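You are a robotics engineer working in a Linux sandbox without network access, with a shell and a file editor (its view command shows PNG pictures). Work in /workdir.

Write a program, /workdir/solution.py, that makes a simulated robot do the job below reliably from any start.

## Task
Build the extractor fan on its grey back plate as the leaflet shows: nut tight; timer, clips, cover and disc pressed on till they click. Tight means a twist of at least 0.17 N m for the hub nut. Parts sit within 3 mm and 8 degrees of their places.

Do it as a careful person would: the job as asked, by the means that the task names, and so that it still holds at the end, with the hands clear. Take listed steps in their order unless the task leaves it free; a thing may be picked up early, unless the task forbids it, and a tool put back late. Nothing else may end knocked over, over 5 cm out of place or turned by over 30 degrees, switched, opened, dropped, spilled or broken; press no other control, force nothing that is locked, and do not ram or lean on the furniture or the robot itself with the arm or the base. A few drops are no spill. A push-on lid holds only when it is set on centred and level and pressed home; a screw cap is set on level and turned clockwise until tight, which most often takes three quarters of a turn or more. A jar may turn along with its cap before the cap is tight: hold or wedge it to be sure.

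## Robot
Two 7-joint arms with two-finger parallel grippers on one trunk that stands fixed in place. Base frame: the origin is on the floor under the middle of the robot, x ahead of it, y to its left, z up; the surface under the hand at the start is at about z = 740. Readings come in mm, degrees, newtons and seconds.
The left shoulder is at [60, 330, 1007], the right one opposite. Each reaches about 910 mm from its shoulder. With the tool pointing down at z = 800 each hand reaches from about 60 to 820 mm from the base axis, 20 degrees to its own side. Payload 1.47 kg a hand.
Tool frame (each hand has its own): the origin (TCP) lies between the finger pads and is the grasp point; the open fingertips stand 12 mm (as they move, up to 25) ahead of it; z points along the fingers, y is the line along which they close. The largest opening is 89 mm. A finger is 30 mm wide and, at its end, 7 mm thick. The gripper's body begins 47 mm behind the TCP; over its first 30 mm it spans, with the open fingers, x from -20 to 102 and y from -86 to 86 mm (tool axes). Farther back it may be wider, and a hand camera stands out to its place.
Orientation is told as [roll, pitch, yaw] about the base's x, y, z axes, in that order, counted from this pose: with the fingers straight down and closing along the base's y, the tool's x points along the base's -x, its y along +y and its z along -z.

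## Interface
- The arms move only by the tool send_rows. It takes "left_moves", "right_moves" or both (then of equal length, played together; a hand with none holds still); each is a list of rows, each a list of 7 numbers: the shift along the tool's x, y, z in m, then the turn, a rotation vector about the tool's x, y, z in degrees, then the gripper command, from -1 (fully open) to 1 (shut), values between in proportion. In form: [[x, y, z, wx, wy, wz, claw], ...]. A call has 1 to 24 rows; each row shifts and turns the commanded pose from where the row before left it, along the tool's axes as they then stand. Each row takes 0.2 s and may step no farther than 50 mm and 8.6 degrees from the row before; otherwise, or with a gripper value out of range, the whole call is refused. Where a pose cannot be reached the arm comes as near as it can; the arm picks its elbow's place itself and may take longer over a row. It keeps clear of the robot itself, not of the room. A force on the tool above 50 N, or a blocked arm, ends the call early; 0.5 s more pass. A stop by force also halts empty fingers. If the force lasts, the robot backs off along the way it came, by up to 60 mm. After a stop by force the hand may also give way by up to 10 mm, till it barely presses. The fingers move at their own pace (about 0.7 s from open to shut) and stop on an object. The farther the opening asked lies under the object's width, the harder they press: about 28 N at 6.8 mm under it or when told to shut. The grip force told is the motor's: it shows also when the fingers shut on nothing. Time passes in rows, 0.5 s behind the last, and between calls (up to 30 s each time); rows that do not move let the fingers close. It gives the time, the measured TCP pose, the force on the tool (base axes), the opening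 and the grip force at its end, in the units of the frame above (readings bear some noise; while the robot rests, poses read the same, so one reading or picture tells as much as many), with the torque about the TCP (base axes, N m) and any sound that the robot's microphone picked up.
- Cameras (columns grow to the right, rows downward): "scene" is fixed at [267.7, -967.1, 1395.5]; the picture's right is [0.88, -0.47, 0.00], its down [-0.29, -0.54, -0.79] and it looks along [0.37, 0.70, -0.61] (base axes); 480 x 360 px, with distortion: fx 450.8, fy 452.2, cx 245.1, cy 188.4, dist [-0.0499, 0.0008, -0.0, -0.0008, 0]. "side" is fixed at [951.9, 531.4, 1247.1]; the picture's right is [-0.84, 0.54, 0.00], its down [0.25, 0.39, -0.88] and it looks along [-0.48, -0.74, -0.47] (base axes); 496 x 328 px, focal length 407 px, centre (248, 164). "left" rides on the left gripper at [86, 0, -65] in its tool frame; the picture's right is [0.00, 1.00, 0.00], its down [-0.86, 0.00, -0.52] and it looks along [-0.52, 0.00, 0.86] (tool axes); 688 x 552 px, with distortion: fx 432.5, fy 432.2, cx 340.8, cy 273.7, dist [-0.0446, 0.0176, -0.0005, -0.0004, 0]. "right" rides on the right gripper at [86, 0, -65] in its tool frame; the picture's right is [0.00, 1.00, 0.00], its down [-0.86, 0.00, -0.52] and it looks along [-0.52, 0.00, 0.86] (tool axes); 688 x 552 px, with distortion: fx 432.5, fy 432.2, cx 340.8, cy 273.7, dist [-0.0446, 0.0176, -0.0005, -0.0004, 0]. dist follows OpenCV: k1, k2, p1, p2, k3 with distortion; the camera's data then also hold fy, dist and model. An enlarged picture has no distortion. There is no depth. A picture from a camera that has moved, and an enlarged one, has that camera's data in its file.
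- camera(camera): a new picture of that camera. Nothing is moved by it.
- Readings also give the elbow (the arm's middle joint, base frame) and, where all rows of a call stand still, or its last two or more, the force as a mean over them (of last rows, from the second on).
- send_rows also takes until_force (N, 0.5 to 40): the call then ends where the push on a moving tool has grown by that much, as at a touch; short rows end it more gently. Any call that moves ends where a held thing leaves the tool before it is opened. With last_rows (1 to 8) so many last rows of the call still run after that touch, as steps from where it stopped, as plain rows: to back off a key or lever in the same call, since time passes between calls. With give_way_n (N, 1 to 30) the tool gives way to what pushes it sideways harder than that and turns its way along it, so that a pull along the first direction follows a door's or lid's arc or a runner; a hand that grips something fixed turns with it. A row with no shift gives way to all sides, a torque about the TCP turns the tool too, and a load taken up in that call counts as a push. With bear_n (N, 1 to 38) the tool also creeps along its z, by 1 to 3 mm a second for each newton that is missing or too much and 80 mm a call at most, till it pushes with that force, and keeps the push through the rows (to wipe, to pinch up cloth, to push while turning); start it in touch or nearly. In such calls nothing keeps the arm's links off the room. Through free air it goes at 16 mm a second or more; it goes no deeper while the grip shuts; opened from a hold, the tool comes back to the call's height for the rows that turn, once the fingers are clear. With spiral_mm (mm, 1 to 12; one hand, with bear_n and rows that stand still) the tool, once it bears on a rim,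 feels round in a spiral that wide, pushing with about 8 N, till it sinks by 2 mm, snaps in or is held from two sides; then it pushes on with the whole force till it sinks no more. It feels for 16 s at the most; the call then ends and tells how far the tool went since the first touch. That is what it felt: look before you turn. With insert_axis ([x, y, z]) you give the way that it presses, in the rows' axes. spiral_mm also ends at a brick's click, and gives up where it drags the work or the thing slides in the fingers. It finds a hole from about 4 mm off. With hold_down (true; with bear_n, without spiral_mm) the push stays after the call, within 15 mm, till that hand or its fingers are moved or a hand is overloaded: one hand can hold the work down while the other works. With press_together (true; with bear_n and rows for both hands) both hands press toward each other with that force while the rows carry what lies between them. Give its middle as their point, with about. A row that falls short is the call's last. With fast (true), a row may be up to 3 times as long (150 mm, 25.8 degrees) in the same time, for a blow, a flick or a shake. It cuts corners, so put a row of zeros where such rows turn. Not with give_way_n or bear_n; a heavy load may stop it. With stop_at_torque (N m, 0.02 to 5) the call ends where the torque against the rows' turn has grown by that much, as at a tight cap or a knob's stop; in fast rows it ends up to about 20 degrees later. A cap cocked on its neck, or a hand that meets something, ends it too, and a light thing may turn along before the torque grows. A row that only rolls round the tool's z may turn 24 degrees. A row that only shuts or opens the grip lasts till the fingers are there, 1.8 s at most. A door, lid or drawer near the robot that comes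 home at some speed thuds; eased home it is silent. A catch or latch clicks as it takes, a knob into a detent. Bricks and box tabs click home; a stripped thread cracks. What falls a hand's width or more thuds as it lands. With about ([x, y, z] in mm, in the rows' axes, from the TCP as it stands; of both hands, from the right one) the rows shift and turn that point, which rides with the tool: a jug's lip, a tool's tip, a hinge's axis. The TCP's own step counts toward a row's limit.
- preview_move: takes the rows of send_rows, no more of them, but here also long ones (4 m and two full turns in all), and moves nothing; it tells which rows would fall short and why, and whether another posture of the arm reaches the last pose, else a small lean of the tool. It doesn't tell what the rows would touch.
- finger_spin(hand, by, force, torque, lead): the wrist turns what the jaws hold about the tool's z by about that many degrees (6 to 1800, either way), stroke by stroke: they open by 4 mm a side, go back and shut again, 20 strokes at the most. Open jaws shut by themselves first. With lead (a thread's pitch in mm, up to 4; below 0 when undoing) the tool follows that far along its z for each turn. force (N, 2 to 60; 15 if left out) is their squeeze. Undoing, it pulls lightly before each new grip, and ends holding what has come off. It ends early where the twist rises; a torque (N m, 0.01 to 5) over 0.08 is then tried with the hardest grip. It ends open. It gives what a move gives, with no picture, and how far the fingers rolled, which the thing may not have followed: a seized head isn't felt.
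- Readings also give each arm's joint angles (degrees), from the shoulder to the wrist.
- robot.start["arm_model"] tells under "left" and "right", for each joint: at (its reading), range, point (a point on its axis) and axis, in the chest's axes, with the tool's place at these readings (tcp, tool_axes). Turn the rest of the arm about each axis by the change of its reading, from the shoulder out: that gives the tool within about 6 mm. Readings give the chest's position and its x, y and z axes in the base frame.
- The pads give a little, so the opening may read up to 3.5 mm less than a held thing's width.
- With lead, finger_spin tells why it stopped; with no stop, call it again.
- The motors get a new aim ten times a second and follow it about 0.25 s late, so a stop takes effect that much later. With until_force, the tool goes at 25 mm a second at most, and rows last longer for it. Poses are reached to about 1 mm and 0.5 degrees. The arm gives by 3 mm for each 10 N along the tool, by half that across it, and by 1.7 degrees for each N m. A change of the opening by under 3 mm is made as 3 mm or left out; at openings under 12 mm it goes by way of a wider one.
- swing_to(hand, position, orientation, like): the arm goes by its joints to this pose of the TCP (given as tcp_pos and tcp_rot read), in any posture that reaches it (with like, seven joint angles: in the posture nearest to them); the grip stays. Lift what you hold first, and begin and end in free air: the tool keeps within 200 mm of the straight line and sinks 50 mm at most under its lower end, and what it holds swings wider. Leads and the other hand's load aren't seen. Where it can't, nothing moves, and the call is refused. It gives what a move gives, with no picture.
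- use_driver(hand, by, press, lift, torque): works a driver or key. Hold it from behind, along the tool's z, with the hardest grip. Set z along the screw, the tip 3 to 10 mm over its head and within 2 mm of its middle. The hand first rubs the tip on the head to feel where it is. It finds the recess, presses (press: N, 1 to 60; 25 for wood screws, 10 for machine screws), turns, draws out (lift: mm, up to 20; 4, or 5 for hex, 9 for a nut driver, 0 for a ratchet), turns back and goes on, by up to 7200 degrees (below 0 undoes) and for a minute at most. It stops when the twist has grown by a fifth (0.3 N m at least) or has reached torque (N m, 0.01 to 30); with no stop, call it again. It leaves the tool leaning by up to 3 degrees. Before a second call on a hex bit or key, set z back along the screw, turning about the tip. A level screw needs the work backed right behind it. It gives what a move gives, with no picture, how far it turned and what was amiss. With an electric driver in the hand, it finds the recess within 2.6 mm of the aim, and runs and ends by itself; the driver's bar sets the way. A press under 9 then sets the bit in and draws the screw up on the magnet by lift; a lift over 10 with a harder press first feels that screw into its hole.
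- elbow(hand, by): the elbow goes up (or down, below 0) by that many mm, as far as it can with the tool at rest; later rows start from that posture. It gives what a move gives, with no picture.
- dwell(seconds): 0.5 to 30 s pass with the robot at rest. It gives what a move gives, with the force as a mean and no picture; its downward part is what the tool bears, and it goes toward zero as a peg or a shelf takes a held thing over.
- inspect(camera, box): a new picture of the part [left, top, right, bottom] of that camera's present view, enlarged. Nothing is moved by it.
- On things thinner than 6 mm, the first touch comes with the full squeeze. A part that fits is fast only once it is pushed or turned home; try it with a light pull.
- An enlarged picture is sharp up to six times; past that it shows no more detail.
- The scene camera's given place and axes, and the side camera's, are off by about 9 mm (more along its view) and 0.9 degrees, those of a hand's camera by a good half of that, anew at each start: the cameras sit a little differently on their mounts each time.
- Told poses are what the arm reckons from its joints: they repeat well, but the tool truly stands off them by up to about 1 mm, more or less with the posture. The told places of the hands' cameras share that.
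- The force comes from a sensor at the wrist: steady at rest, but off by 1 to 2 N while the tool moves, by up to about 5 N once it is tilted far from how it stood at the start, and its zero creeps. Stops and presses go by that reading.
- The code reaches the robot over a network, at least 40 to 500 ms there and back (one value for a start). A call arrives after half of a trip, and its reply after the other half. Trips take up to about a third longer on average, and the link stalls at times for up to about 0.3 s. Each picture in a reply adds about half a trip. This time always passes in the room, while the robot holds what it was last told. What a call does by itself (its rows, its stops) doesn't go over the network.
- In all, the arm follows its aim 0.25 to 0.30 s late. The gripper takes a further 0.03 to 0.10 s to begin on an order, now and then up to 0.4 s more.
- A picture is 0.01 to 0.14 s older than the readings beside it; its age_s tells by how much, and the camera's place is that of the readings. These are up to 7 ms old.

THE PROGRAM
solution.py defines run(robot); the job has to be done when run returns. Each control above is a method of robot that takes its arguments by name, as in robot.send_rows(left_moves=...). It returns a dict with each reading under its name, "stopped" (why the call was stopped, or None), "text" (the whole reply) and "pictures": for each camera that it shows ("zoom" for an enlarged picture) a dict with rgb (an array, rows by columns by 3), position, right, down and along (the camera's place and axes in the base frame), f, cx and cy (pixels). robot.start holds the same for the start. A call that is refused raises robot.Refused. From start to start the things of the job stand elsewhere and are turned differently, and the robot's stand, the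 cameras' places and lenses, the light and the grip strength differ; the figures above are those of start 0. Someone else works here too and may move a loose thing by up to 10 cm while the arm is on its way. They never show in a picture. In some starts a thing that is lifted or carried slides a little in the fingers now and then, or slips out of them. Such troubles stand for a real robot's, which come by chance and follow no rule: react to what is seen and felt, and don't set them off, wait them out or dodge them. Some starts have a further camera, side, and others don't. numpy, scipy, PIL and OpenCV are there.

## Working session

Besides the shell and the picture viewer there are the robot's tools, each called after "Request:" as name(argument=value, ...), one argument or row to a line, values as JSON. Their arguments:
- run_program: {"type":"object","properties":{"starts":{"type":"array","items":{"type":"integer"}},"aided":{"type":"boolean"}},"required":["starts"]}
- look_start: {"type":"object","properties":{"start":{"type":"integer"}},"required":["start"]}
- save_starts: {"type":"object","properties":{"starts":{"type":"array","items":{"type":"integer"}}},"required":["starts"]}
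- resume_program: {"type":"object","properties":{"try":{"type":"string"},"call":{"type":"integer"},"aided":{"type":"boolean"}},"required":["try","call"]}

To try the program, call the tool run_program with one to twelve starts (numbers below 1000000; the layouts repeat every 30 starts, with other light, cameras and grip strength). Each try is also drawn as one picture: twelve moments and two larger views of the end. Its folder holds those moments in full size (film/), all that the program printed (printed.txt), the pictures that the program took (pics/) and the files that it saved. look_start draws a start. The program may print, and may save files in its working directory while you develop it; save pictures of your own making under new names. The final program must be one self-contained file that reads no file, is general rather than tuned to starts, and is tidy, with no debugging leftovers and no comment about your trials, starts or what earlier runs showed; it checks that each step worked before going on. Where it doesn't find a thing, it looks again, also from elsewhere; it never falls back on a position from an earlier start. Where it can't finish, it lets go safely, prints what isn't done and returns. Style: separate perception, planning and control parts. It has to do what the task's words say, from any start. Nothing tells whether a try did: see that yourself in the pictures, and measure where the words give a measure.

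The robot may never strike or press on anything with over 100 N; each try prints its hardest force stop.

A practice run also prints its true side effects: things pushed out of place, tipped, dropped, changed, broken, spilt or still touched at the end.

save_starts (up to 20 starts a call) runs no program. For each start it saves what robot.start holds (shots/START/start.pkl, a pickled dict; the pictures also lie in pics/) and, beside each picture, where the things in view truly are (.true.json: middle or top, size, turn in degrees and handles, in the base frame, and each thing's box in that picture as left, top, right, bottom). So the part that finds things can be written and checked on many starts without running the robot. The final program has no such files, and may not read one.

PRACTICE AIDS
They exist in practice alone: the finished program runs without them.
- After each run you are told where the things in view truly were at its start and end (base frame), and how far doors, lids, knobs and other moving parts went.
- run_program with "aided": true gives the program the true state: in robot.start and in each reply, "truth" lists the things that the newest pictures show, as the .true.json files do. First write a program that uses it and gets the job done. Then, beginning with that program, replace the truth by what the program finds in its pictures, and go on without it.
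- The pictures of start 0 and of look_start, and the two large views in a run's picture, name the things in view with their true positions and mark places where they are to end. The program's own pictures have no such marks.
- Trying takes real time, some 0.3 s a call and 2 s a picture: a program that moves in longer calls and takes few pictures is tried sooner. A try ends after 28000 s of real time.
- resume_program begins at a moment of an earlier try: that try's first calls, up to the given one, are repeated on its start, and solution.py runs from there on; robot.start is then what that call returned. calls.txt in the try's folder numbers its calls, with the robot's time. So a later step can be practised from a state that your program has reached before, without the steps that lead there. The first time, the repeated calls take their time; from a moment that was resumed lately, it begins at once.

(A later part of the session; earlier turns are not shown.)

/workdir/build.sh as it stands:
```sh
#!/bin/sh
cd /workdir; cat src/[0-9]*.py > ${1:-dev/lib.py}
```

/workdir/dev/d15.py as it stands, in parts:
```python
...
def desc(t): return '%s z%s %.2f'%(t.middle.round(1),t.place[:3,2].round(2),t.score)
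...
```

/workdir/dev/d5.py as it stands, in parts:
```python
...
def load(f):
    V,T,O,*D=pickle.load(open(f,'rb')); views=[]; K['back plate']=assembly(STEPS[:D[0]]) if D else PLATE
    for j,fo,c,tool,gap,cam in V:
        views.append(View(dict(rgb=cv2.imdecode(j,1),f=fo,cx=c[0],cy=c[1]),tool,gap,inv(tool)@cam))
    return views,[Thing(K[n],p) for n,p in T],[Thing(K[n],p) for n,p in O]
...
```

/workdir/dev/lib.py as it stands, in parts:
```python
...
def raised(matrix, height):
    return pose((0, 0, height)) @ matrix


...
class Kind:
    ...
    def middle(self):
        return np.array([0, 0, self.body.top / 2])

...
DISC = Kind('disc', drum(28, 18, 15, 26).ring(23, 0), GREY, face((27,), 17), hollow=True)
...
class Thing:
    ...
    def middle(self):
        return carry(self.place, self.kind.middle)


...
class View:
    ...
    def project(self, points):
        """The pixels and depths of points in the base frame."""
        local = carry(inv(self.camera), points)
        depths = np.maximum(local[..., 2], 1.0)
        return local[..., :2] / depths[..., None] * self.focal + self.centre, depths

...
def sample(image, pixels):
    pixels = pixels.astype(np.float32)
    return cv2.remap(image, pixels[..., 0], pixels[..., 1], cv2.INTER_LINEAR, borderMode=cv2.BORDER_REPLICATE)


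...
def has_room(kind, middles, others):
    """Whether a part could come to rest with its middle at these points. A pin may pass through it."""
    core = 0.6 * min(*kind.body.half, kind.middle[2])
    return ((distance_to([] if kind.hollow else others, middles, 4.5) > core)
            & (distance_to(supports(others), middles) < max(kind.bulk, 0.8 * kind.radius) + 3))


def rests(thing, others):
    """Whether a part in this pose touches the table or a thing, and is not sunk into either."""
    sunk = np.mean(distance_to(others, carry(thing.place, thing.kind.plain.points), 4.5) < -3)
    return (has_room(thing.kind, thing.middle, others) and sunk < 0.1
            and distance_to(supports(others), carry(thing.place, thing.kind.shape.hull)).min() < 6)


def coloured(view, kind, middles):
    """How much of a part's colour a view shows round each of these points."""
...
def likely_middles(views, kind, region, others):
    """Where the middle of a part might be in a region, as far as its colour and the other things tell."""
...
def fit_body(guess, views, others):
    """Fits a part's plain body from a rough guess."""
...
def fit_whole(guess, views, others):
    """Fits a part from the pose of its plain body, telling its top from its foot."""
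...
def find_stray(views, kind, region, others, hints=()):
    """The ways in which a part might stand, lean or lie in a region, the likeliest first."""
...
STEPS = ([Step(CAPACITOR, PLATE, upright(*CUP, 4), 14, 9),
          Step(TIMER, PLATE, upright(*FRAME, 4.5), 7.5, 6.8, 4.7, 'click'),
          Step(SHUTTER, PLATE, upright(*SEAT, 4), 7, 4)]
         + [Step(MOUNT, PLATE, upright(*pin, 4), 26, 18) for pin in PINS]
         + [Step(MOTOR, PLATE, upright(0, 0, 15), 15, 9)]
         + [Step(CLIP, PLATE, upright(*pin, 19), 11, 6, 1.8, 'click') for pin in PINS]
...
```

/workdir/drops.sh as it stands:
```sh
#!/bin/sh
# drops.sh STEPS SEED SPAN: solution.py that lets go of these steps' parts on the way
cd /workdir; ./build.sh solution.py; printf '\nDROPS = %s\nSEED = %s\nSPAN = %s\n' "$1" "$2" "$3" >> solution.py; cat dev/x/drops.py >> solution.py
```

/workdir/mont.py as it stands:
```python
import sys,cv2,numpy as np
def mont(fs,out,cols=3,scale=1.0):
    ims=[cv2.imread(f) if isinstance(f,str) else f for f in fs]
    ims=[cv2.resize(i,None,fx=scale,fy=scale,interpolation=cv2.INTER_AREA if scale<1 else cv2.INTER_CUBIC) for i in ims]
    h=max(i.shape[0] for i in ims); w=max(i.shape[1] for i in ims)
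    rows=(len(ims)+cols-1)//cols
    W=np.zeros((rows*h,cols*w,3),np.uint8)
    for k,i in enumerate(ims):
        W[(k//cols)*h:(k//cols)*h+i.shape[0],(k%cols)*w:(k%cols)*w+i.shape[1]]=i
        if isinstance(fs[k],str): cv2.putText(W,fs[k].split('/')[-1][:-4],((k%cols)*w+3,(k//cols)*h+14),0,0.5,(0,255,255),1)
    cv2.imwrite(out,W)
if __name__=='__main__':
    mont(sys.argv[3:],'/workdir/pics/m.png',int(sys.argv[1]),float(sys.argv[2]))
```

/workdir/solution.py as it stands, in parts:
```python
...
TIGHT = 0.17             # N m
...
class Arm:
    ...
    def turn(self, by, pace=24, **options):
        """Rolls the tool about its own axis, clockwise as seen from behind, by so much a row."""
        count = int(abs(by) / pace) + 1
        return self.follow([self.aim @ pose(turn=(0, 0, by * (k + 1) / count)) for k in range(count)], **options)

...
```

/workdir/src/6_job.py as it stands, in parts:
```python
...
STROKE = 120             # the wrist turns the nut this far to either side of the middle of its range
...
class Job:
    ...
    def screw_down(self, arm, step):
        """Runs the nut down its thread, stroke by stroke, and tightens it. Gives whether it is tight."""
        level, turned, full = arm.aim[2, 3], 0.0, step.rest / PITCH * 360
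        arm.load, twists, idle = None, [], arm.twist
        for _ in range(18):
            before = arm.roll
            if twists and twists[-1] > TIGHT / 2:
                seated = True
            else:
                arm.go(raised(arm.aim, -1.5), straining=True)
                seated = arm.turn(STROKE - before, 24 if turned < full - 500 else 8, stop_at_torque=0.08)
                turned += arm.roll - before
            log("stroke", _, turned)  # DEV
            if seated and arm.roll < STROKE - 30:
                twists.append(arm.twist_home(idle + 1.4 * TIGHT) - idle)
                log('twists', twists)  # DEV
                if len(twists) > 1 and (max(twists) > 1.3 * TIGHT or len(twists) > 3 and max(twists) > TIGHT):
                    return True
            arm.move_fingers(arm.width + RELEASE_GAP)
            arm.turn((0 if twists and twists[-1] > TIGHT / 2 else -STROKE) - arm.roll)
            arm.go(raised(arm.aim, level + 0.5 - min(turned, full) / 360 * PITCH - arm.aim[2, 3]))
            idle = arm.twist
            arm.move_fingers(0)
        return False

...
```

```bash
cd /workdir && ./sm.sh 057 | sed -E 's/ d-?[0-9]\.[0-9]//g; s/ p-?[0-9]\.[0-9]//g' | fold -w 230; cat runs/057*/printed.txt; du -sh runs; df -h /workdir | tail -1
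```

```text
## /workdir/runs/057_start210 
 cal0.99 cal0.99 | capac: d13.0 | timer: fetch-left-t0 snap@19 | shutt: held[-2.45, 0.93, -0.16, 0.17, 0.26, 0.04, 0.29] !!the shutter sits askew in the fingers!! | shutt: | mount: | mount: d22.3 d14.3 | mount: | motor: fetch-righ
t-t12 | clip: snap@21 | clip: snap@18 | clip: snap@27 | impel: | nut: fetch-left-t0 LEFT !!the nut has slipped from the fingers!! | nut: T0.22 turned2159.81 T0.27 | cover: snap@21 | disc: snap@22
## /workdir/runs/057_start211 
 cal1.0 cal0.97 weak-mount0.42 | capac: | timer: fetch-left-t0 snap@27 | shutt: | mount: d23.4 | mount: | mount: | motor: | clip: snap@18 | clip: snap@13 | clip: snap@29 | impel: | nut: T0.22 T0.22 T0.22 turned2155.63 T0.22 | cove
r: snap@24 | disc: !!the fingers missed the disc!! | disc: refit-disc0.10 MOVED !!the disc has been moved!! | disc: snap@24
## /workdir/runs/057_start212 
 cal0.99 cal0.99 | capac: | timer: fetch-left-t0 snap@19 | shutt: fetch-left-t0 | mount: | mount: | mount: | motor: | clip: snap@16 | clip: snap@24 | clip: LEFT !!the clip has slipped from the fingers!! | clip: snap@29 | impel: fe
tch-left-t0 | nut: T0.25 turned2159.65 T0.34 | cover: snap@20 | disc: snap@27
## /workdir/runs/057_start213 
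 cal0.98 cal0.99 | capac: | timer: snap@30 | shutt: | mount: refit-moun0.07 MOVED !!the mount has been moved!! | mount: | mount: | mount: | motor: | clip: snap@28 | clip: snap@21 | clip: snap@26 | impel: fetch-left-t0 | nut: T0.26
 turned2157.02 T0.24 | cover: snap@29 | disc: snap@20
## /workdir/runs/057_start214 
 cal0.99 cal0.98 | capac: | timer: held[-1.35, -0.0, 0.21, -0.13, 0.27, -0.31, 0.74] snap@24 | shutt: | mount: | mount: | mount: fetch-left-t0 | motor: | clip: snap@27 | clip: fetch-left-t0 snap@25 | clip: snap@24 | impel: | nut: 
T0.24 turned2157.88 T0.27 | cover: snap@28 | disc: snap@14
## /workdir/runs/057_start215 
 cal0.98 cal0.99 | capac: | timer: snap@2 STOP( in row 3 (right hand): the force on the tool passed its limit at 50 N (the read) | shutt: !!the fingers missed the shutter!! | shutt: refit-shut0.03 MOVED !!the shutter has been move
d!! | shutt: | mount: | mount: | mount: | motor: | clip: snap@13 | clip: refit-back0.46 d12.9 snap@32 | clip: snap@14 | impel: | nut: T0.20 turned2157.16 T0.31 | cover: snap@26 | disc: snap@18
## /workdir/runs/057_start216 
 cal0.99 cal0.98 weak-motor0.41 | capac: refit-capa0.05 MOVED !!the capacitor has been moved!! | capac: fetch-left-t0 d11.8 | timer: LEFT !!the timer has slipped from the fingers!! | timer: snap@13 | shutt: | mount: | mount: refit
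-back0.46 | mount: | motor: | clip: snap@17 | clip: snap@18 | clip: snap@19 | impel: | nut: thud@0 LEFT !!the nut has slipped from the fingers!! | nut: T0.23 turned2156.61 T0.34 | cover: snap@23 | disc: snap@24
## /workdir/runs/057_start217 
 cal0.98 cal0.98 | capac: | timer: held[0.43, 0.02, 2.78, 0.22, -0.72, -0.29, 0.66] snap@19 | shutt: | mount: d23.5 | mount: | mount: fetch-left-t0 | motor: | clip: snap@27 | clip: snap@13 | clip: snap@23 | impel: | nut: T0.04 tur
ned2198.34 T0.28 | cover: snap@21 | disc: snap@29
## /workdir/runs/057_start218 
 cal0.97 cal0.97 | capac: held[-0.15, -0.07, 1.75, -0.09, -0.67, -0.0, 0.75] | timer: snap@0 STOP( in row 3 (right hand): the force on the tool passed its limit at 50 N (the read) | shutt: | mount: | mount: d24.3 | mount: | motor:
 | clip: snap@15 | clip: snap@23 | clip: snap@13 | impel: fetch-left-t0 LEFT !!the impeller has slipped from the fingers!! | impel: | nut: fetch-left-t0 !!the nut has slipped from the fingers!! LEFT | nut: fetch-left-t0 T0.24 turn
ed2195.07 T0.20 | cover: snap@29 | disc: snap@23
## /workdir/runs/057_start219 
 cal0.97 cal0.98 | capac: | timer: snap@20 | shutt: LEFT !!the shutter has slipped from the fingers!! | shutt: | mount: | mount: d23.0 | mount: fetch-left-t0 | motor: fetch-left-t0 | clip: snap@13 | clip: snap@18 | clip: snap@14 |
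 impel: | nut: T0.21 turned2157.95 T0.30 refit-back0.30 MOVED | cover: held[0.02, 0.03, 2.85, 0.17, 0.08, -3.69, 0.67] snap@24 | disc: snap@23
7.2G	runs
/dev/vda        252G  8.8G   73G  11% /
```

```bash
cd /workdir && grep -n "twists" -B7 runs/057_start211/log.txt | cut -c1-150 | sed -n 1,36p; for d in runs/05[67]*; do echo -n "$d "; grep -B1 -m1 "twists" $d/log.txt | head -1 | sed -E 's/.* g ([0-9.]+) ([0-9.]+).*/gap \1 squeeze \2/' | tr '\n' ' '; grep twists $d/log.txt | tail -1; done
```

```text
551-stroke 9 2155.63
552-   . 653.4 r [ 358.5 -195.2  839.4] [   0.1    0.2 -153.8] F [-1.3 -1.9  8.4] T -0.06 g 24.8 27.7 j [ 14 -15  11 156   4  39  -5]
553-   . 654.4 r [ 358.7 -194.7  839.2] [   0.2    0.5 -158.1] F [-0.2 -0.6  7. ] T 0.23 g 24.8 28.0 j [ 14 -15  12 156   4  38  -1]
554-   . 655.6 r [ 359.  -194.6  838.9] [   0.1    0.2 -163.3] F [-0.4  1.2  5.8] T 0.11 g 24.8 27.9 j [ 13 -15  12 156   5  39   4]
555-   . 656.6 r [ 358.9 -194.7  838.5] [  -0.1    0.4 -168. ] F [1.8 0.7 4.2] T 0.12 g 24.8 28.0 j [ 12 -15  13 156   5  38   8]
556-   . 657.6 r [ 358.9 -194.7  838.2] [   0.     0.6 -173.3] F [ 0.7 -0.9  4.5] T 0.07 g 24.5 28.7 j [ 12 -15  14 156   6  38  14]
557-   . 658.5 r [ 358.5 -194.7  838. ] [   0.     0.2 -178.4] F [ 0.9 -0.1  3.2] T 0.07 g 24.0 27.7 j [ 11 -15  14 156   6  39  18]
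558:twists [0.22]
--
563-stroke 10 2155.63
564-   . 664.5 r [ 357.3 -195.4  839.4] [   0.     0.4 -155.5] F [-2.   0.6  6.4] T -0.01 g 24.8 28.3 j [ 14 -16  11 156   5  39  -4]
565-   . 665.5 r [ 357.6 -195.2  839.1] [   0.1    0.4 -159.9] F [-1.1  0.9  5.7] T 0.22 g 24.8 27.9 j [ 13 -15  12 156   5  39   1]
566-   . 666.5 r [ 357.9 -194.9  838.7] [   0.2    0.2 -165.3] F [ 1.  -0.5  5.2] T 0.15 g 24.8 27.9 j [ 13 -15  12 156   5  39   6]
567-   . 667.5 r [ 357.6 -195.1  838.4] [  -0.2    0.2 -169.9] F [-1.9  1.   6.1] T 0.11 g 24.8 27.6 j [ 12 -15  13 156   6  39  10]
568-   . 668.5 r [ 357.8 -195.   838.2] [  -0.2    0.3 -175.2] F [-0.4  1.4  3.3] T 0.07 g 24.5 27.8 j [ 11 -15  14 156   6  38  15]
569-   . 669.6 r [ 357.5 -194.9  838.2] [  0.1   0.4 179.7] F [-0.7  0.9  3.8] T 0.17 g 24.0 27.6 j [ 11 -15  15 156   6  38  20]
570:twists [0.22, 0.22]
--
575-stroke 11 2155.63
576-   . 676.3 r [ 356.4 -196.4  840. ] [  -0.1    0.2 -155.9] F [-2.8  0.2  8.5] T 0.01 g 24.8 27.7 j [ 14 -16  11 156   5  39  -4]
577-   . 677.4 r [ 356.6 -196.1  839.6] [   0.     0.6 -160.1] F [-0.5 -0.1  6.9] T 0.23 g 24.8 27.7 j [ 14 -16  11 157   5  38   1]
578-   . 678.4 r [ 356.7 -195.7  839. ] [   0.1    0.4 -165.5] F [ 0.7 -1.   5.1] T 0.17 g 24.8 27.9 j [ 13 -16  12 156   5  39   6]
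579-   . 679.6 r [ 356.3 -195.7  838.7] [  -0.1    0.1 -170.4] F [-2.   1.7  5.7] T 0.08 g 24.8 27.8 j [ 12 -16  13 156   6  39  10]
580-   . 680.8 r [ 356.8 -195.4  838.5] [   0.     0.4 -175.5] F [1.4 1.7 4.4] T 0.06 g 24.5 28.2 j [ 11 -16  14 156   6  38  16]
581-   . 681.8 r [ 356.7 -195.5  838.5] [ -0.1   0.2 179.4] F [-0.2  1.5  3. ] T 0.16 g 24.0 28.2 j [ 11 -16  14 156   6  39  20]
582:twists [0.22, 0.22, 0.22]
--
587-stroke 12 2155.63
588-   . 687.9 r [ 355.9 -196.6  839.7] [   0.     0.5 -155.6] F [-1.1 -1.4  8.1] T 0.03 g 24.8 27.6 j [ 14 -16  11 157   5  39  -4]
589-   . 689.0 r [ 356.1 -196.2  839.3] [   0.1    0.4 -160.2] F [-0.2 -0.2  7.1] T 0.23 g 24.8 27.5 j [ 14 -16  12 157   5  39   1]
590-   . 690.0 r [ 355.8 -196.1  838.9] [  -0.2    0.3 -165.2] F [ 0.  -0.3  5.3] T 0.21 g 24.8 27.5 j [ 13 -16  12 157   5  39   6]
591-   . 691.0 r [ 355.2 -196.1  838.5] [   0.     0.6 -170.4] F [0.7 2.7 4. ] T 0.14 g 24.8 27.4 j [ 12 -16  13 157   6  38  11]
592-   . 692.0 r [ 355.6 -196.   838.3] [  -0.1    0.3 -175.7] F [-0.1  3.1  4.5] T 0.09 g 24.5 28.3 j [ 11 -16  14 157   6  38  16]
593-   . 693.0 r [ 355.1 -196.1  838.2] [  0.1   0.3 179.6] F [-0.9  1.   4.5] T 0.11 g 24.0 27.5 j [ 11 -16  15 157   6  39  20]
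594:twists [0.22, 0.22, 0.22, 0.22]
runs/056_start202 gap 24.0 squeeze 27.6 twists [0.31, 0.32]
runs/056_start203 gap 24.0 squeeze 28.0 twists [0.28, 0.27]
runs/056_start204 gap 24.1 squeeze 28.1 twists [0.26, 0.29]
runs/056_start205 gap 24.0 squeeze 28.3 twists [0.26, 0.29]
runs/056_start206 gap 24.8 squeeze 28.3 twists [0.26, 0.26]
runs/056_start207 gap 23.9 squeeze 27.6 twists [0.24, 0.32]
runs/056_start208 gap 24.8 squeeze 27.9 twists [0.26, 0.32]
runs/056_start209 gap 23.9 squeeze 28.2 twists [0.31, 0.24000000000000002]
runs/057_start210 gap 24.4 squeeze 27.6 twists [0.22, 0.27]
runs/057_start211 gap 24.0 squeeze 27.7 twists [0.22, 0.22, 0.22, 0.22]
runs/057_start212 gap 24.0 squeeze 28.1 twists [0.25, 0.33999999999999997]
runs/057_start213 gap 24.0 squeeze 28.3 twists [0.26, 0.24000000000000002]
runs/057_start214 gap 23.9 squeeze 27.9 twists [0.24000000000000002, 0.27]
runs/057_start215 gap 23.9 squeeze 27.3 twists [0.2, 0.31]
runs/057_start216 gap 23.9 squeeze 28.1 twists [0.22999999999999998, 0.34]
runs/057_start217 gap 24.8 squeeze 28.1 twists [0.04, 0.27999999999999997]
runs/057_start218 gap 24.8 squeeze 27.7 twists [0.24000000000000002, 0.2]
runs/057_start219 gap 24.4 squeeze 28.2 twists [0.21, 0.3]
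```

```bash
cd /workdir && python3 - <<'P'
import sys; sys.path.insert(0,'dev'); from ed import *
sub('6_job.py',("arm.turn((0 if twists and twists[-1] > TIGHT / 2 else -STROKE) - arm.roll)","arm.turn((-10 * len(twists) if twists and twists[-1] > TIGHT / 2 else -STROKE) - arm.roll)"),
('''        """Runs the nut down its thread, stroke by stroke, and tightens it. Gives whether it is tight."""
''','''        """Runs the nut down its thread, stroke by stroke, and tightens it. Gives whether it is tight.

        The fingers hold better on its flats than on its corners, so each new twist grips it at another angle.
        """
'''))
P
./drops.sh "[4,6,8,10,11,12,13]" 77 "(0.6,1.0)"; tail -16 solution.py | head -5
```

```text
DROPS = [4,6,8,10,11,12,13]
SEED = 77
SPAN = (0.6,1.0)
```

Request:
run_program(
  starts=[34,41,52],
)

```text
start 34: the program ran to its end; ended at 903 s after 445 calls; force stops 1, the hardest at 50 N; side effects: none; picture: runs/058_start34/film.png
truly, at the start (base frame, mm): fan back plate middle [489.0, -272.0, 755.0], turned -1.0 degrees; motor mount middle [387.0, -148.0, 745.0], turned 73.0 degrees; motor mount middle [442.0, 307.0, 745.0], turned -130.0 degrees; motor mount middle [387.0, 89.0, 745.0], turned 83.0 degrees; fan motor middle [504.0, -16.0, 773.0], turned 154.0 degrees; impeller middle [533.0, 116.0, 753.0], turned -94.0 degrees; draught shutter middle [305.0, -150.0, 750.0], turned -74.0 degrees; capacitor middle [278.0, 150.0, 760.0], turned 1.0 degrees; push clip middle [653.0, 103.0, 747.0], turned 123.0 degrees; push clip middle [380.0, 130.0, 747.0], turned 90.0 degrees; push clip middle [346.0, -14.0, 747.0], turned 144.0 degrees; hub nut middle [241.0, -77.0, 746.0], turned 55.0 degrees; timer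 module middle [404.0, -87.0, 752.0], turned 62.0 degrees; grille cover middle [602.0, -524.0, 791.0], turned 45.0 degrees; trim disc middle [336.0, -442.0, 749.0], turned 80.0 degrees; leaflet middle [781.0, -141.0, 873.0], turned -95.0 degrees
truly, at the end (base frame, mm): fan back plate middle [488.0, -277.0, 755.0], turned -1.0 degrees; motor mount middle [528.0, -277.0, 749.0], turned -22.0 degrees; motor mount middle [468.0, -242.0, 749.0], turned 21.0 degrees; fan motor middle [497.0, -277.0, 788.0], turned -1.0 degrees; impeller middle [533.0, 116.0, 753.0], turned -94.0 degrees; draught shutter middle [426.0, -275.0, 754.0], turned 179.0 degrees; capacitor middle [556.0, -228.0, 764.0], turned -33.0 degrees; push clip middle [456.0, -127.0, 747.0], turned 25.0 degrees; push clip middle [380.0, 130.0, 747.0], turned 90.0 degrees; push clip middle [528.0, -277.0, 766.0], turned 99.0 degrees; hub nut middle [241.0, -77.0, 746.0], turned 55.0 degrees; timer module middle [557.0, -323.0, 756.0], turned 180.0 degrees; grille cover middle [602.0, -524.0, 791.0], turned 45.0 degrees; trim disc middle [336.0, -442.0, 749.0], turned 80.0 degrees
Stopped: the clip is nowhere to be seen.
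Not done: clip, clip, impeller, nut, cover, disc

start 41: the program ran to its end; ended at 2228 s after 996 calls; force stops 0; side effects: none; picture: runs/058_start41/film.png
truly, at the start (base frame, mm): fan back plate middle [495.0, -254.0, 755.0], turned -90.0 degrees; motor mount middle [314.0, 123.0, 745.0], turned -3.0 degrees; motor mount middle [318.0, -232.0, 745.0], turned -78.0 degrees; motor mount middle [595.0, -89.0, 745.0], turned -135.0 degrees; fan motor middle [669.0, -269.0, 773.0], turned 24.0 degrees; impeller middle [505.0, 104.0, 753.0], turned -47.0 degrees; draught shutter middle [432.0, -95.0, 750.0], turned -165.0 degrees; capacitor middle [658.0, -49.0, 760.0], turned -101.0 degrees; push clip middle [672.0, 118.0, 747.0], turned -150.0 degrees; push clip middle [313.0, -64.0, 747.0], turned -79.0 degrees; push clip middle [406.0, -7.0, 747.0], turned -112.0 degrees; hub nut middle [357.0, 90.0, 746.0], turned 33.0 degrees; timer module middle [378.0, 177.0, 752.0], turned -3.0 degrees; grille cover middle [566.0, -519.0, 791.0], turned 147.0 degrees; trim disc middle [327.0, -343.0, 749.0], turned -177.0 degrees
truly, at the end (base frame, mm): fan back plate middle [497.0, -250.0, 755.0], turned -90.0 degrees; motor mount middle [497.0, -290.0, 749.0], turned -78.0 degrees; motor mount middle [532.0, -231.0, 749.0], turned 128.0 degrees; fan motor middle [489.0, -245.0, 788.0], turned 149.0 degrees; impeller middle [498.0, -251.0, 796.0], turned -51.0 degrees; draught shutter middle [499.0, -188.0, 754.0], turned -95.0 degrees; capacitor middle [547.0, -319.0, 764.0], turned -125.0 degrees; push clip middle [463.0, -230.0, 766.0], turned 104.0 degrees; push clip middle [532.0, -230.0, 766.0], turned -43.0 degrees;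 push clip middle [497.0, -290.0, 766.0], turned -67.0 degrees; hub nut middle [497.0, -250.0, 816.0], turned -112.0 degrees; timer module middle [452.0, -320.0, 756.0], turned -91.0 degrees; grille cover middle [497.0, -250.0, 795.0], turned -90.0 degrees; trim disc middle [497.0, -250.0, 842.0], turned -137.0 degrees
Stopped: the disc is nowhere to be seen.
Not done: disc

start 52: the program ran to its end; ended at 2074 s after 1018 calls; force stops 0; side effects: none; picture: runs/058_start52/film.png
truly, at the start (base frame, mm): fan back plate middle [442.0, -161.0, 755.0], turned 92.0 degrees; motor mount middle [317.0, 57.0, 745.0], turned 135.0 degrees; motor mount middle [609.0, -69.0, 745.0], turned 95.0 degrees; motor mount middle [586.0, -24.0, 745.0], turned 157.0 degrees; fan motor middle [626.0, 83.0, 773.0], turned -109.0 degrees; impeller middle [524.0, 231.0, 753.0], turned -58.0 degrees; draught shutter middle [749.0, 146.0, 750.0], turned 30.0 degrees; capacitor middle [406.0, 172.0, 760.0], turned -173.0 degrees; push clip middle [596.0, -120.0, 747.0], turned 178.0 degrees; push clip middle [339.0, 206.0, 747.0], turned 104.0 degrees; push clip middle [428.0, 16.0, 747.0], turned 160.0 degrees; hub nut middle [384.0, 73.0, 746.0], turned 54.0 degrees; timer module middle [517.0, -6.0, 752.0], turned 107.0 degrees; grille cover middle [628.0, -385.0, 791.0], turned -88.0 degrees; trim disc middle [304.0, -115.0, 749.0], turned 167.0 degrees
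truly, at the end (base frame, mm): fan back plate middle [442.0, -156.0, 755.0], turned 92.0 degrees; motor mount middle [478.0, -175.0, 749.0], turned 115.0 degrees; motor mount middle [441.0, -116.0, 749.0], turned 100.0 degrees; motor mount middle [408.0, -177.0, 749.0], turned -174.0 degrees; fan motor middle [442.0, -146.0, 788.0], turned 92.0 degrees; impeller middle [442.0, -158.0, 796.0], turned -77.0 degrees; draught shutter middle [444.0, -218.0, 754.0], turned 92.0 degrees; capacitor middle [390.0, -90.0, 764.0], turned 156.0 degrees; push clip middle [441.0, -116.0, 766.0], turned -105.0 degrees; push clip middle [477.0, -175.0, 766.0], turned 17.0 degrees; push clip middle [408.0, -177.0, 766.0], turned -134.0 degrees; hub nut middle [442.0, -157.0, 816.0], turned -132.0 degrees; timer module middle [485.0, -84.0, 756.0], turned 92.0 degrees; grille cover middle [442.0, -156.0, 795.0], turned 92.0 degrees; trim disc middle [442.0, -156.0, 840.0], turned 133.0 degrees
```

```bash
cd /workdir && ./rec.sh 058 | sed -E 's/ g\[[^]]*\]//g' | fold -w 230; grep "guesses" runs/058_start34/log.txt | tail -6 | cut -c1-400; ls runs/058_start34/*.jpg | tail -9; ls runs/058_start41/*.jpg | tail -14
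```

```text
## /workdir/runs/058_start34 Stopped: the clip is nowhere to be seen. Not done: clip, clip, impeller, nut, cover, disc 
 |capac@54 |timer@109 STOP( in row 2 (right hand): the force on the tool passed its limit at 50 N) |shutt@154 |mount@180 |mount@210
  DROP !!slip!! C[(450,-169,739,L0,0.86),(450,-162,752,L116,0.31)]k25 |mount@269 |mount@296 |motor@354
  DROP !!slip!! C[(498,-243,744,L0,0.67),(494,-243,773,L142,0.28)]k40 R(right c0.5 w48 s12 lean0 pitch0) C[(487,-99,738,L0,0.64)]k43 |motor@510 |clip@540 |clip@582
  DROP !!slip!! C[(475,-229,757,L179,0.74),(482,-228,756,L90,0.38)]k58 R(right c15.2 w15 s12 lean135 pitch57) C[(456,-133,745,L88,0.43),(460,-124,747,L91,0.39)]k61 C[(451,-121,748,L91,0.45),(461,-124,747,L92,0.43)]k65 end@903
## /workdir/runs/058_start41 Stopped: the disc is nowhere to be seen. Not done: disc 
 |capac@62 |timer@120 |shutt@167 |mount@197 |mount@225
  DROP !!slip!! C[(551,-185,744,L1,0.88),(551,-190,747,L69,0.36)]k25 R(right c3.6 w16 s12 lean0 pitch0) C[(630,-178,740,L1,0.82),(630,-183,744,L73,0.32)]k28 |mount@355 !!slip!! C[(629,-178,739,L0,0.91)]k32 |mount@418 |mount@451 |m
otor@486
  DROP !!slip!! C[(506,-253,749,L11,0.58),(508,-247,791,L174,0.4)]k47 R(right c1.3 w48 s12 lean4 pitch6) C[(510,-59,739,L0,0.59),(498,-62,775,L117,0.26)]k50 |motor@680 |clip@717 |clip@772
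  DROP !!slip!! C[]k64 C[(448,-182,758,L178,0.66)]k66 R(left c12.4 w15 s12 lean124 pitch57) C[(458,-92,749,L93,0.52),(452,-96,742,L2,0.33)]k69 R(left c2.9 w15 s12 lean36 pitch57) C[(451,-98,741,L1,0.78),(450,-92,747,L92,0.36)]k72 
|clip@1014 |clip@1062 |impel@1141
  DROP !!slip!! C[(493,-220,776,L36,0.72),(523,-233,801,L89,0.47)]k87 R(left c1.8 w30 s12 lean0 pitch0) C[(489,-61,740,L0,0.84)]k90 |impel@1275 |nut@1311
  DROP !!slip!! C[(447,-213,744,L1,0.71)]k100 NUDGE(right [455, -190, 778, 442, -202, 778]) C[(440,-223,744,L1,0.61),(436,-224,747,L57,0.28)]k103 NUDGE(left [450, -196, 772, 441, -212, 772]) C[(435,-232,744,L0,0.6),(435,-239,755,L
51,0.28)]k106 NUDGE(right [425, -253, 779, 441, -192, 779]) C[(444,-195,744,L1,0.61),(441,-191,753,L41,0.3)]k109 R(right c5.2 w24 s6 lean0 pitch0) !!a part does not come to stand!! C[(350,-198,740,L1,0.61),(350,-195,745,L41,0.34)]
k112 |nut@1647 |cover@1819
  DROP !!slip!! C[(590,-540,739,L0,0.84),(548,-531,815,L51,0.18)]k121 |cover@1899 |disc@1963
  DROP !!slip!! end@2227
## /workdir/runs/058_start52 
 |capac@58 |timer@117 |shutt@153 |mount@217 |mount@243
  DROP !!slip!! C[(491,-126,754,L179,0.69),(491,-120,747,L83,0.34)]k26 R(right c12.5 w16 s12 lean123 pitch57) C[(566,-54,747,L90,0.82),(575,-55,748,L91,0.46)]k29 R(right c2.8 w16 s12 lean32 pitch57) C[(570,-60,740,L1,0.76)]k32 |mo
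unt@482 |mount@512 |motor@545
  DROP !!slip!! C[(494,-127,757,L22,0.64),(497,-138,789,L160,0.39)]k46 R(right c0.5 w48 s12 lean3 pitch18) C[(529,40,740,L0,0.59)]k49 |motor@709 |clip@745 |clip@792
  DROP !!slip!! C[(401,-152,758,L179,0.68),(400,-159,751,L91,0.33)]k63 R(right c12.2 w15 s12 lean123 pitch57) C[(401,0,746,L87,0.51),(398,9,751,L90,0.44)]k66 R(right c2.6 w15 s12 lean30 pitch57) C[(393,-1,740,L1,0.78),(393,5,746,L
92,0.32)]k69 |clip@992 |clip@1043 |impel@1095
  DROP !!slip!! C[(456,-75,765,L20,0.9),(437,-79,768,L24,0.35)]k84 R(left c1.4 w30 s12 lean1 pitch6) C[(490,42,739,L0,0.85),(454,52,751,L90,0.39)]k87 |impel@1292 |nut@1331
  DROP !!slip!! C[(431,-66,751,L36,0.75),(431,-73,748,L34,0.36)]k96 R(right c6.2 w24 s6 lean12 pitch12) C[(427,0,739,L1,0.65),(426,3,743,L58,0.24)]k99 |nut@1447 !!slip!! C[(427,1,739,L1,0.61),(426,-4,750,L48,0.24)]k103 |nut@1492 |
cover@1650
  DROP !!slip!! C[(437,-157,748,L3,0.8),(435,-222,823,L60,0.24)]k113 R(left c0.6 w44 s12 lean2 pitch0) C[(434,116,740,L0,0.82),(418,128,823,L65,0.21)]k115 |cover@1780 |disc@1842
  DROP !!slip!! C[(393,-137,830,L1,0.74)]k124 R(left c0.7 w56 s12 lean0 pitch0) C[(389,58,740,L2,0.7)]k127 |disc@2016 end@2073
guesses clip [ 467.07 -241.62] [(array([ 475.31, -228.68,  758.5 , -177.99,    0.41,   -3.51]), np.float64(0.61)), (array([ 477.99, -235.33,  753.32,  -87.76,  -25.84,    2.26]), np.float64(0.58)), (array([ 476.  , -233.64,  759.19,    5.77,   -4.68,    0.37]), np.float64(0.54)), (array([ 468.47, -227.83,  761.11,   -7.28,   91.28,  -16.7 ]), np.float64(0.52))]
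guesses clip [ 450.3  -120.91] [(array([ 454.15, -126.94,  740.09,    0.  ,    0.  ,    0.  ]), np.float64(0.5)), (array([ 460.75, -123.81,  748.42,  107.75,   -4.59,  -93.27]), np.float64(0.65)), (array([ 451.51, -121.32,  747.12,   90.68,   -5.2 ,   43.43]), np.float64(0.64)), (array([ 455.  , -127.35,  741.67,    1.42,   -6.5 ,   -0.22]), np.float64(0.53)), (array([ 531.65, -276.8 ,  776.89,   
guesses clip [ 450.3  -120.91] [(array([ 454.13, -127.09,  740.19,    0.  ,    0.  ,    0.  ]), np.float64(0.48)), (array([ 457.1 , -133.16,  746.16,  -78.18,  -40.28,   -4.2 ]), np.float64(0.64)), (array([ 461.32, -124.75,  745.99,   19.74,  -53.76,   -0.72]), np.float64(0.52)), (array([ 454.23, -126.42,  740.77,    4.3 ,   -1.76,    0.06]), np.float64(0.49)), (array([ 449.44, -129.19,  742.58,  
guesses clip [ 450.3  -120.91] [(array([ 454.16, -127.51,  740.28,    0.  ,    0.  ,    0.  ]), np.float64(0.42)), (array([ 456.85, -133.78,  747.06,  -83.78,  -29.11,    6.49]), np.float64(0.58)), (array([ 460.87, -124.38,  746.82,  109.24,   -6.15,  -93.53]), np.float64(0.54)), (array([ 454.7 , -127.44,  742.44,    1.97,   -3.25,   -0.14]), np.float64(0.48)), (array([ 453.31, -133.02,  747.57,  
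guesses clip [ 450.3  -120.91] [(array([ 455.47, -126.08,  739.96,    0.  ,    0.  ,    0.  ]), np.float64(0.4)), (array([ 456.94, -133.62,  746.75,  -90.15,    4.69,   43.15]), np.float64(0.58)), (array([ 460.34, -124.35,  749.88,   38.27,  -76.35,   -5.2 ]), np.float64(0.53)), (array([ 454.26, -126.69,  742.  ,    4.54,   -0.31,    0.45]), np.float64(0.48)), (array([ 441.84, -132.19,  747.39,  -
guesses clip [ 450.3  -120.91] [(array([ 455.21, -126.58,  740.56,    0.  ,    0.  ,    0.  ]), np.float64(0.4)), (array([ 456.94, -133.62,  746.75,  -90.16,    4.69,   43.14]), np.float64(0.58)), (array([ 460.73, -124.02,  746.4 ,   44.25,  -82.05,   -3.04]), np.float64(0.54)), (array([ 447.86, -129.64,  745.22,  -11.93,   38.24,    0.46]), np.float64(0.51)), (array([ 454.27, -126.67,  741.93,   
runs/058_start34/k058_closer_clip.jpg
runs/058_start34/k059_refit_plate.jpg
runs/058_start34/k060_search_clip.jpg
runs/058_start34/k061_closer_clip.jpg
runs/058_start34/k062_search_clip.jpg
runs/058_start34/k063_search_clip.jpg
runs/058_start34/k064_search_clip.jpg
runs/058_start34/k065_closer_clip.jpg
runs/058_start34/k066_search_clip.jpg
runs/058_start41/k120_search_cover.jpg
runs/058_start41/k121_closer_cover.jpg
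runs/058_start41/k122_refit_plate.jpg
runs/058_start41/k123_refit_cover.jpg
runs/058_start41/k124_held_cover.jpg
runs/058_start41/k125_refit_plate.jpg
runs/058_start41/k126_seated_cover.jpg
runs/058_start41/k127_refit_disc.jpg
runs/058_start41/k128_refit_plate.jpg
runs/058_start41/k129_search_disc.jpg
runs/058_start41/k130_search_disc.jpg
runs/058_start41/k131_search_disc.jpg
runs/058_start41/k132_search_disc.jpg
runs/058_start41/k133_search_disc.jpg
```

```bash
cd /workdir/runs && python3 - <<'P'
import cv2,numpy as np
ims=[cv2.imread(f) for f in ['058_start34/k061_closer_clip.jpg','058_start34/k065_closer_clip.jpg','058_start52/k066_closer_clip.jpg']]
a=cv2.imread('058_start41/k129_search_disc.jpg')
cv2.imwrite('/workdir/pics/m.png',np.vstack([cv2.resize(i,(1400,380)) for i in ims]+[cv2.resize(a,(1400,570))]))
P
grep "guesses disc" 058_start41/log.txt | cut -c1-400; cat ../dev/d15.py; cat ../dev/d5.py
```

```text
guesses disc [ 497.84 -250.82] []
guesses disc [ 497.84 -250.82] []
guesses disc [ 497.84 -250.82] []
guesses disc [ 497.84 -250.82] []
guesses disc [ 497.84 -250.82] []
from d5 import *
import sys,time
def desc(t): return '%s z%s %.2f'%(t.middle.round(1),t.place[:3,2].round(2),t.score)
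def closer(f,show=True,verbose=False):
    V,T,O=load(f); g=T[0]; kind=g.kind; t0=time.time()
    ff=lib.fit_body
    def spy(g,views,others):
        t=ff(g,views,others)
        if verbose: print('  ',desc(g),'->',desc(t))
        return t
    lib.fit_body=spy
    F=find_stray(V,kind,g.middle[:2]+np.array([[-1.2],[1.2]])*kind.bulk,O); lib.fit_body=ff
    print(f[8:-4],kind.name,'%.1fs'%(time.time()-t0),' | '.join(map(desc,F)))
    if show: mont([overlay(v,F[:1] or T,O) for v in V],'../pics/m.png',3,.7)
    return V,T,O,F
def search(run,ks,verbose=False):
    V=[]
    for k in ks:
        v,T,O=load(f'../runs/{run}/k{k:03d}.pkl'); V+=v
    kind=T[0].kind; spot=V[0].camera[:2,3]; t0=time.time()
    F=find_stray(V,kind,spot+np.array([[-1],[1]])*(60*len(V)+40),O)
    print(run,ks,kind.name,'%.1fs'%(time.time()-t0),' | '.join(map(desc,F)))
if __name__=='__main__':
    for f in sys.argv[1:]: closer('../runs/'+f+'.pkl',verbose=True)
import sys,glob,pickle; sys.path.insert(0,'..')
from lib import *
import lib
from mont import mont
K={k.name:k for k in KINDS}
def load(f):
    V,T,O,*D=pickle.load(open(f,'rb')); views=[]; K['back plate']=assembly(STEPS[:D[0]]) if D else PLATE
    for j,fo,c,tool,gap,cam in V:
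        views.append(View(dict(rgb=cv2.imdecode(j,1),f=fo,cx=c[0],cy=c[1]),tool,gap,inv(tool)@cam))
    return views,[Thing(K[n],p) for n,p in T],[Thing(K[n],p) for n,p in O]
def pk(j): return j[:j.rindex('/')+5]+'.pkl'
def overlay(v,things,others=()):
    im=v.rgb[...,::-1].copy()
    for t in things:
        for u in v.edges(t.kind.shape,t.place,[o for o in others if o is not t])[1]: cv2.circle(im,(int(u[0]*16),int(u[1]*16)),14,(0,255,0),-1,cv2.LINE_AA,4)
    return im
if __name__=='__main__':
    D=np.arange(-10,5,.1); Z=np.arange(-1,18,.1); H=np.zeros((2,len(Z),len(D))); N=np.zeros(2)
    from d2 import surveys,tplace
    L=[]
    for j in sorted(glob.glob('../runs/01[567]*/k0[012]*_refit_plate.jpg')):
        V,T,O=load(pk(j)); L+=[(v,T[0].place) for v in V]
    for name,V,t,_ in surveys():
        x=[x for x in t if x['name']=='fan back plate'][0]
        for v in V:
            if v.shows(v.project(tplace(x)[:3,3])[0],60):
                p=refit(Thing(PLATE,tplace(x)),[v],[],4)
                if p.score>.5: L.append((v,p.place))
    print(len(L))
    for v,P in L:
        g=np.sqrt(sum((cv2.Sobel(v.tone,cv2.CV_32F,*o)**2).sum(2) for o in((1,0),(0,1))))/8
        for ax in(0,1):
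          for s in(-1,1):
            for a in np.linspace(-.85,.85,12):
                d,z=np.meshgrid(D,Z); p=np.zeros(d.shape+(3,)); p[...,ax]=s*((100,85)[ax]+d); p[...,1-ax]=a*(100,85)[1-ax]; p[...,2]=z
                q=carry(P,p); uv=v.project(q)[0]
                if not v.shows(uv).all() or v.hidden(q[[0,-1,0,-1],[0,0,-1,-1]],[]).any(): continue
                e=carry(inv(P),v.camera[:3,3]); out=int(s*e[ax]>(100,85)[ax])
                H[out]+=np.minimum(sample(g,uv),8); N[out]+=1
    print(N); ims=[]
    for h in (H[0]/N[0],H[1]/N[1],H[0]/N[0]+H[1]/N[1]):
        im=cv2.applyColorMap((255*(h-h.min())/np.ptp(h)).astype(np.uint8)[::-1],cv2.COLORMAP_JET); im=cv2.resize(im,None,fx=4,fy=4)
        for d in range(-10,5): cv2.putText(im,str(d),(int((d+10)*40)-5,750),0,.45,(255,255,255)); cv2.line(im,(int((d+10)*40),0),(int((d+10)*40),730),(255,255,255),1) if d%2==0 else 0
        for z in range(0,18,2): cv2.putText(im,str(z),(0,int(760-(z+1)*40)),0,.45,(255,255,255)); cv2.line(im,(20,int(760-(z+1)*40)),(600,int(760-(z+1)*40)),(255,255,255),1)
        ims.append(im)
    mont(ims,'../pics/m.png',3,1)
```

View /workdir/pics/m.png

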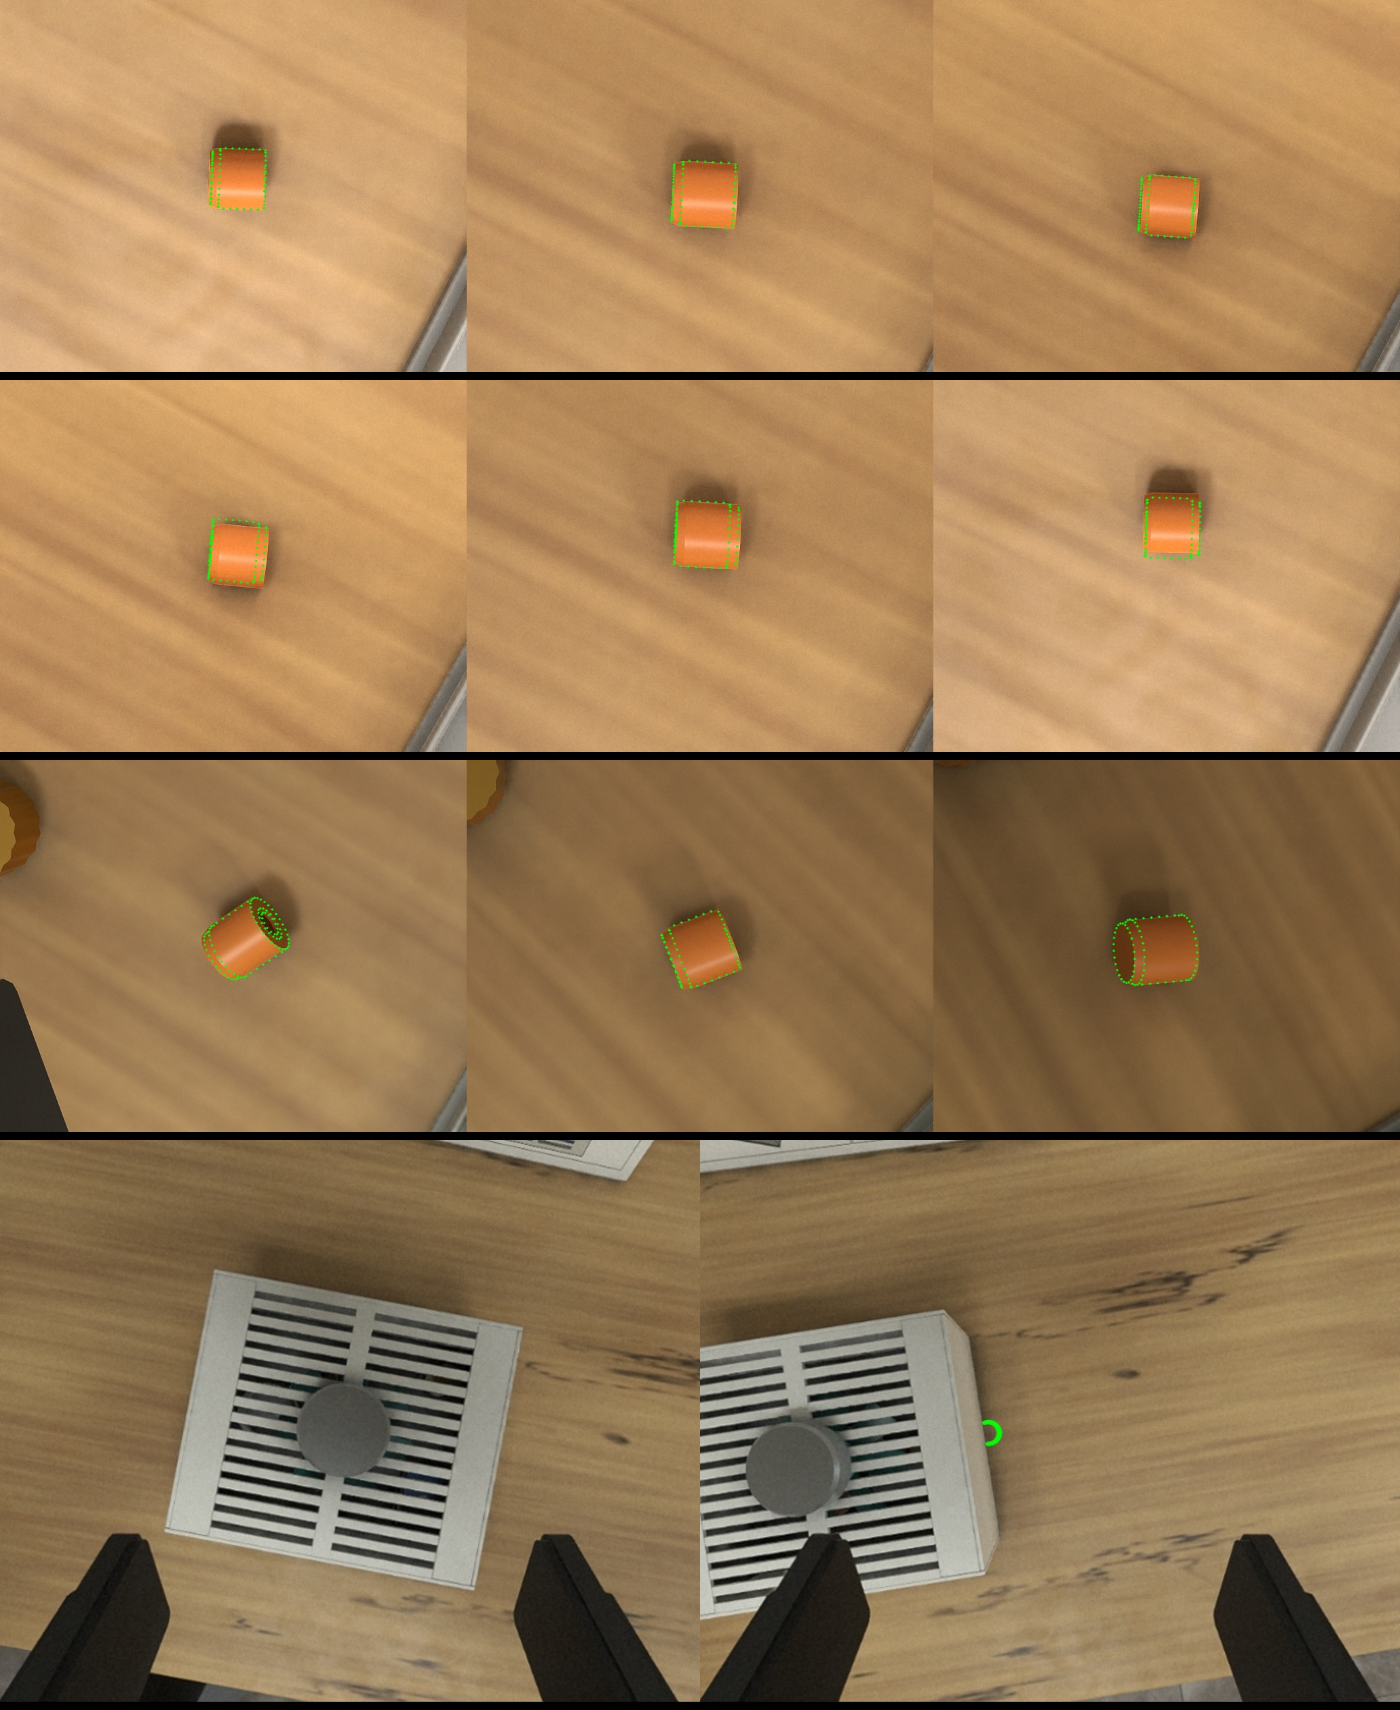

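```bash
cd /workdir && ./build.sh && cd dev && cat > d30.py <<'P'
from d15 import *
V,T,O=load('../runs/058_start41/k129.pkl'); V+=load('../runs/058_start41/k130.pkl')[0]
W=[o for o in O if 'plate' in o.kind.name][0]; seat=raised(W.place@STEPS[-1].seat,2); g=Thing(DISC,seat)
print([coloured(v,DISC,g.middle[None]) for v in V], has_room(DISC,g.middle,O))
b=fit_body(g,V,O); print(desc(b)); w=fit_whole(b,V,O); print(desc(w),rests(w,O))
for v in V: print(v.wood, sample(v.tints,v.project(g.middle)[0][None,None]))
region=seat[:2,3]+np.array([[-1],[1]])*220
M=likely_middles(V,DISC,region,O); print(len(M),norm(M-g.middle,axis=1).min())
t0=time.time(); F=find_stray(V,DISC,region,O); print(time.time()-t0,[desc(f) for f in F])
F=find_stray(V,DISC,region,O,[g]); print([desc(f) for f in F])
P
python3 d30.py
```

```text
[array([0.96], dtype=float32), array([0.96], dtype=float32), array([0.], dtype=float32)] True
[ 496.8 -249.3  840.3] z[ 0.01 -0.    1.  ] 0.59
[ 496.8 -249.3  840.2] z[ 0.01 -0.    1.  ] 0.62 True
[ 0.2  -0.38  4.73] [[[-0.21  0.28 -0.29]]]
[ 0.19 -0.37  4.85] [[[-0.19  0.27 -0.38]]]
[ 0.2  -0.38  4.72] [[[-0.16  0.3  -1.09]]]
13261 2.761218954265985
69.99209785461426 []
['[ 496.8 -249.3  840.2] z[ 0.01 -0.    1.  ] 0.62']
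```

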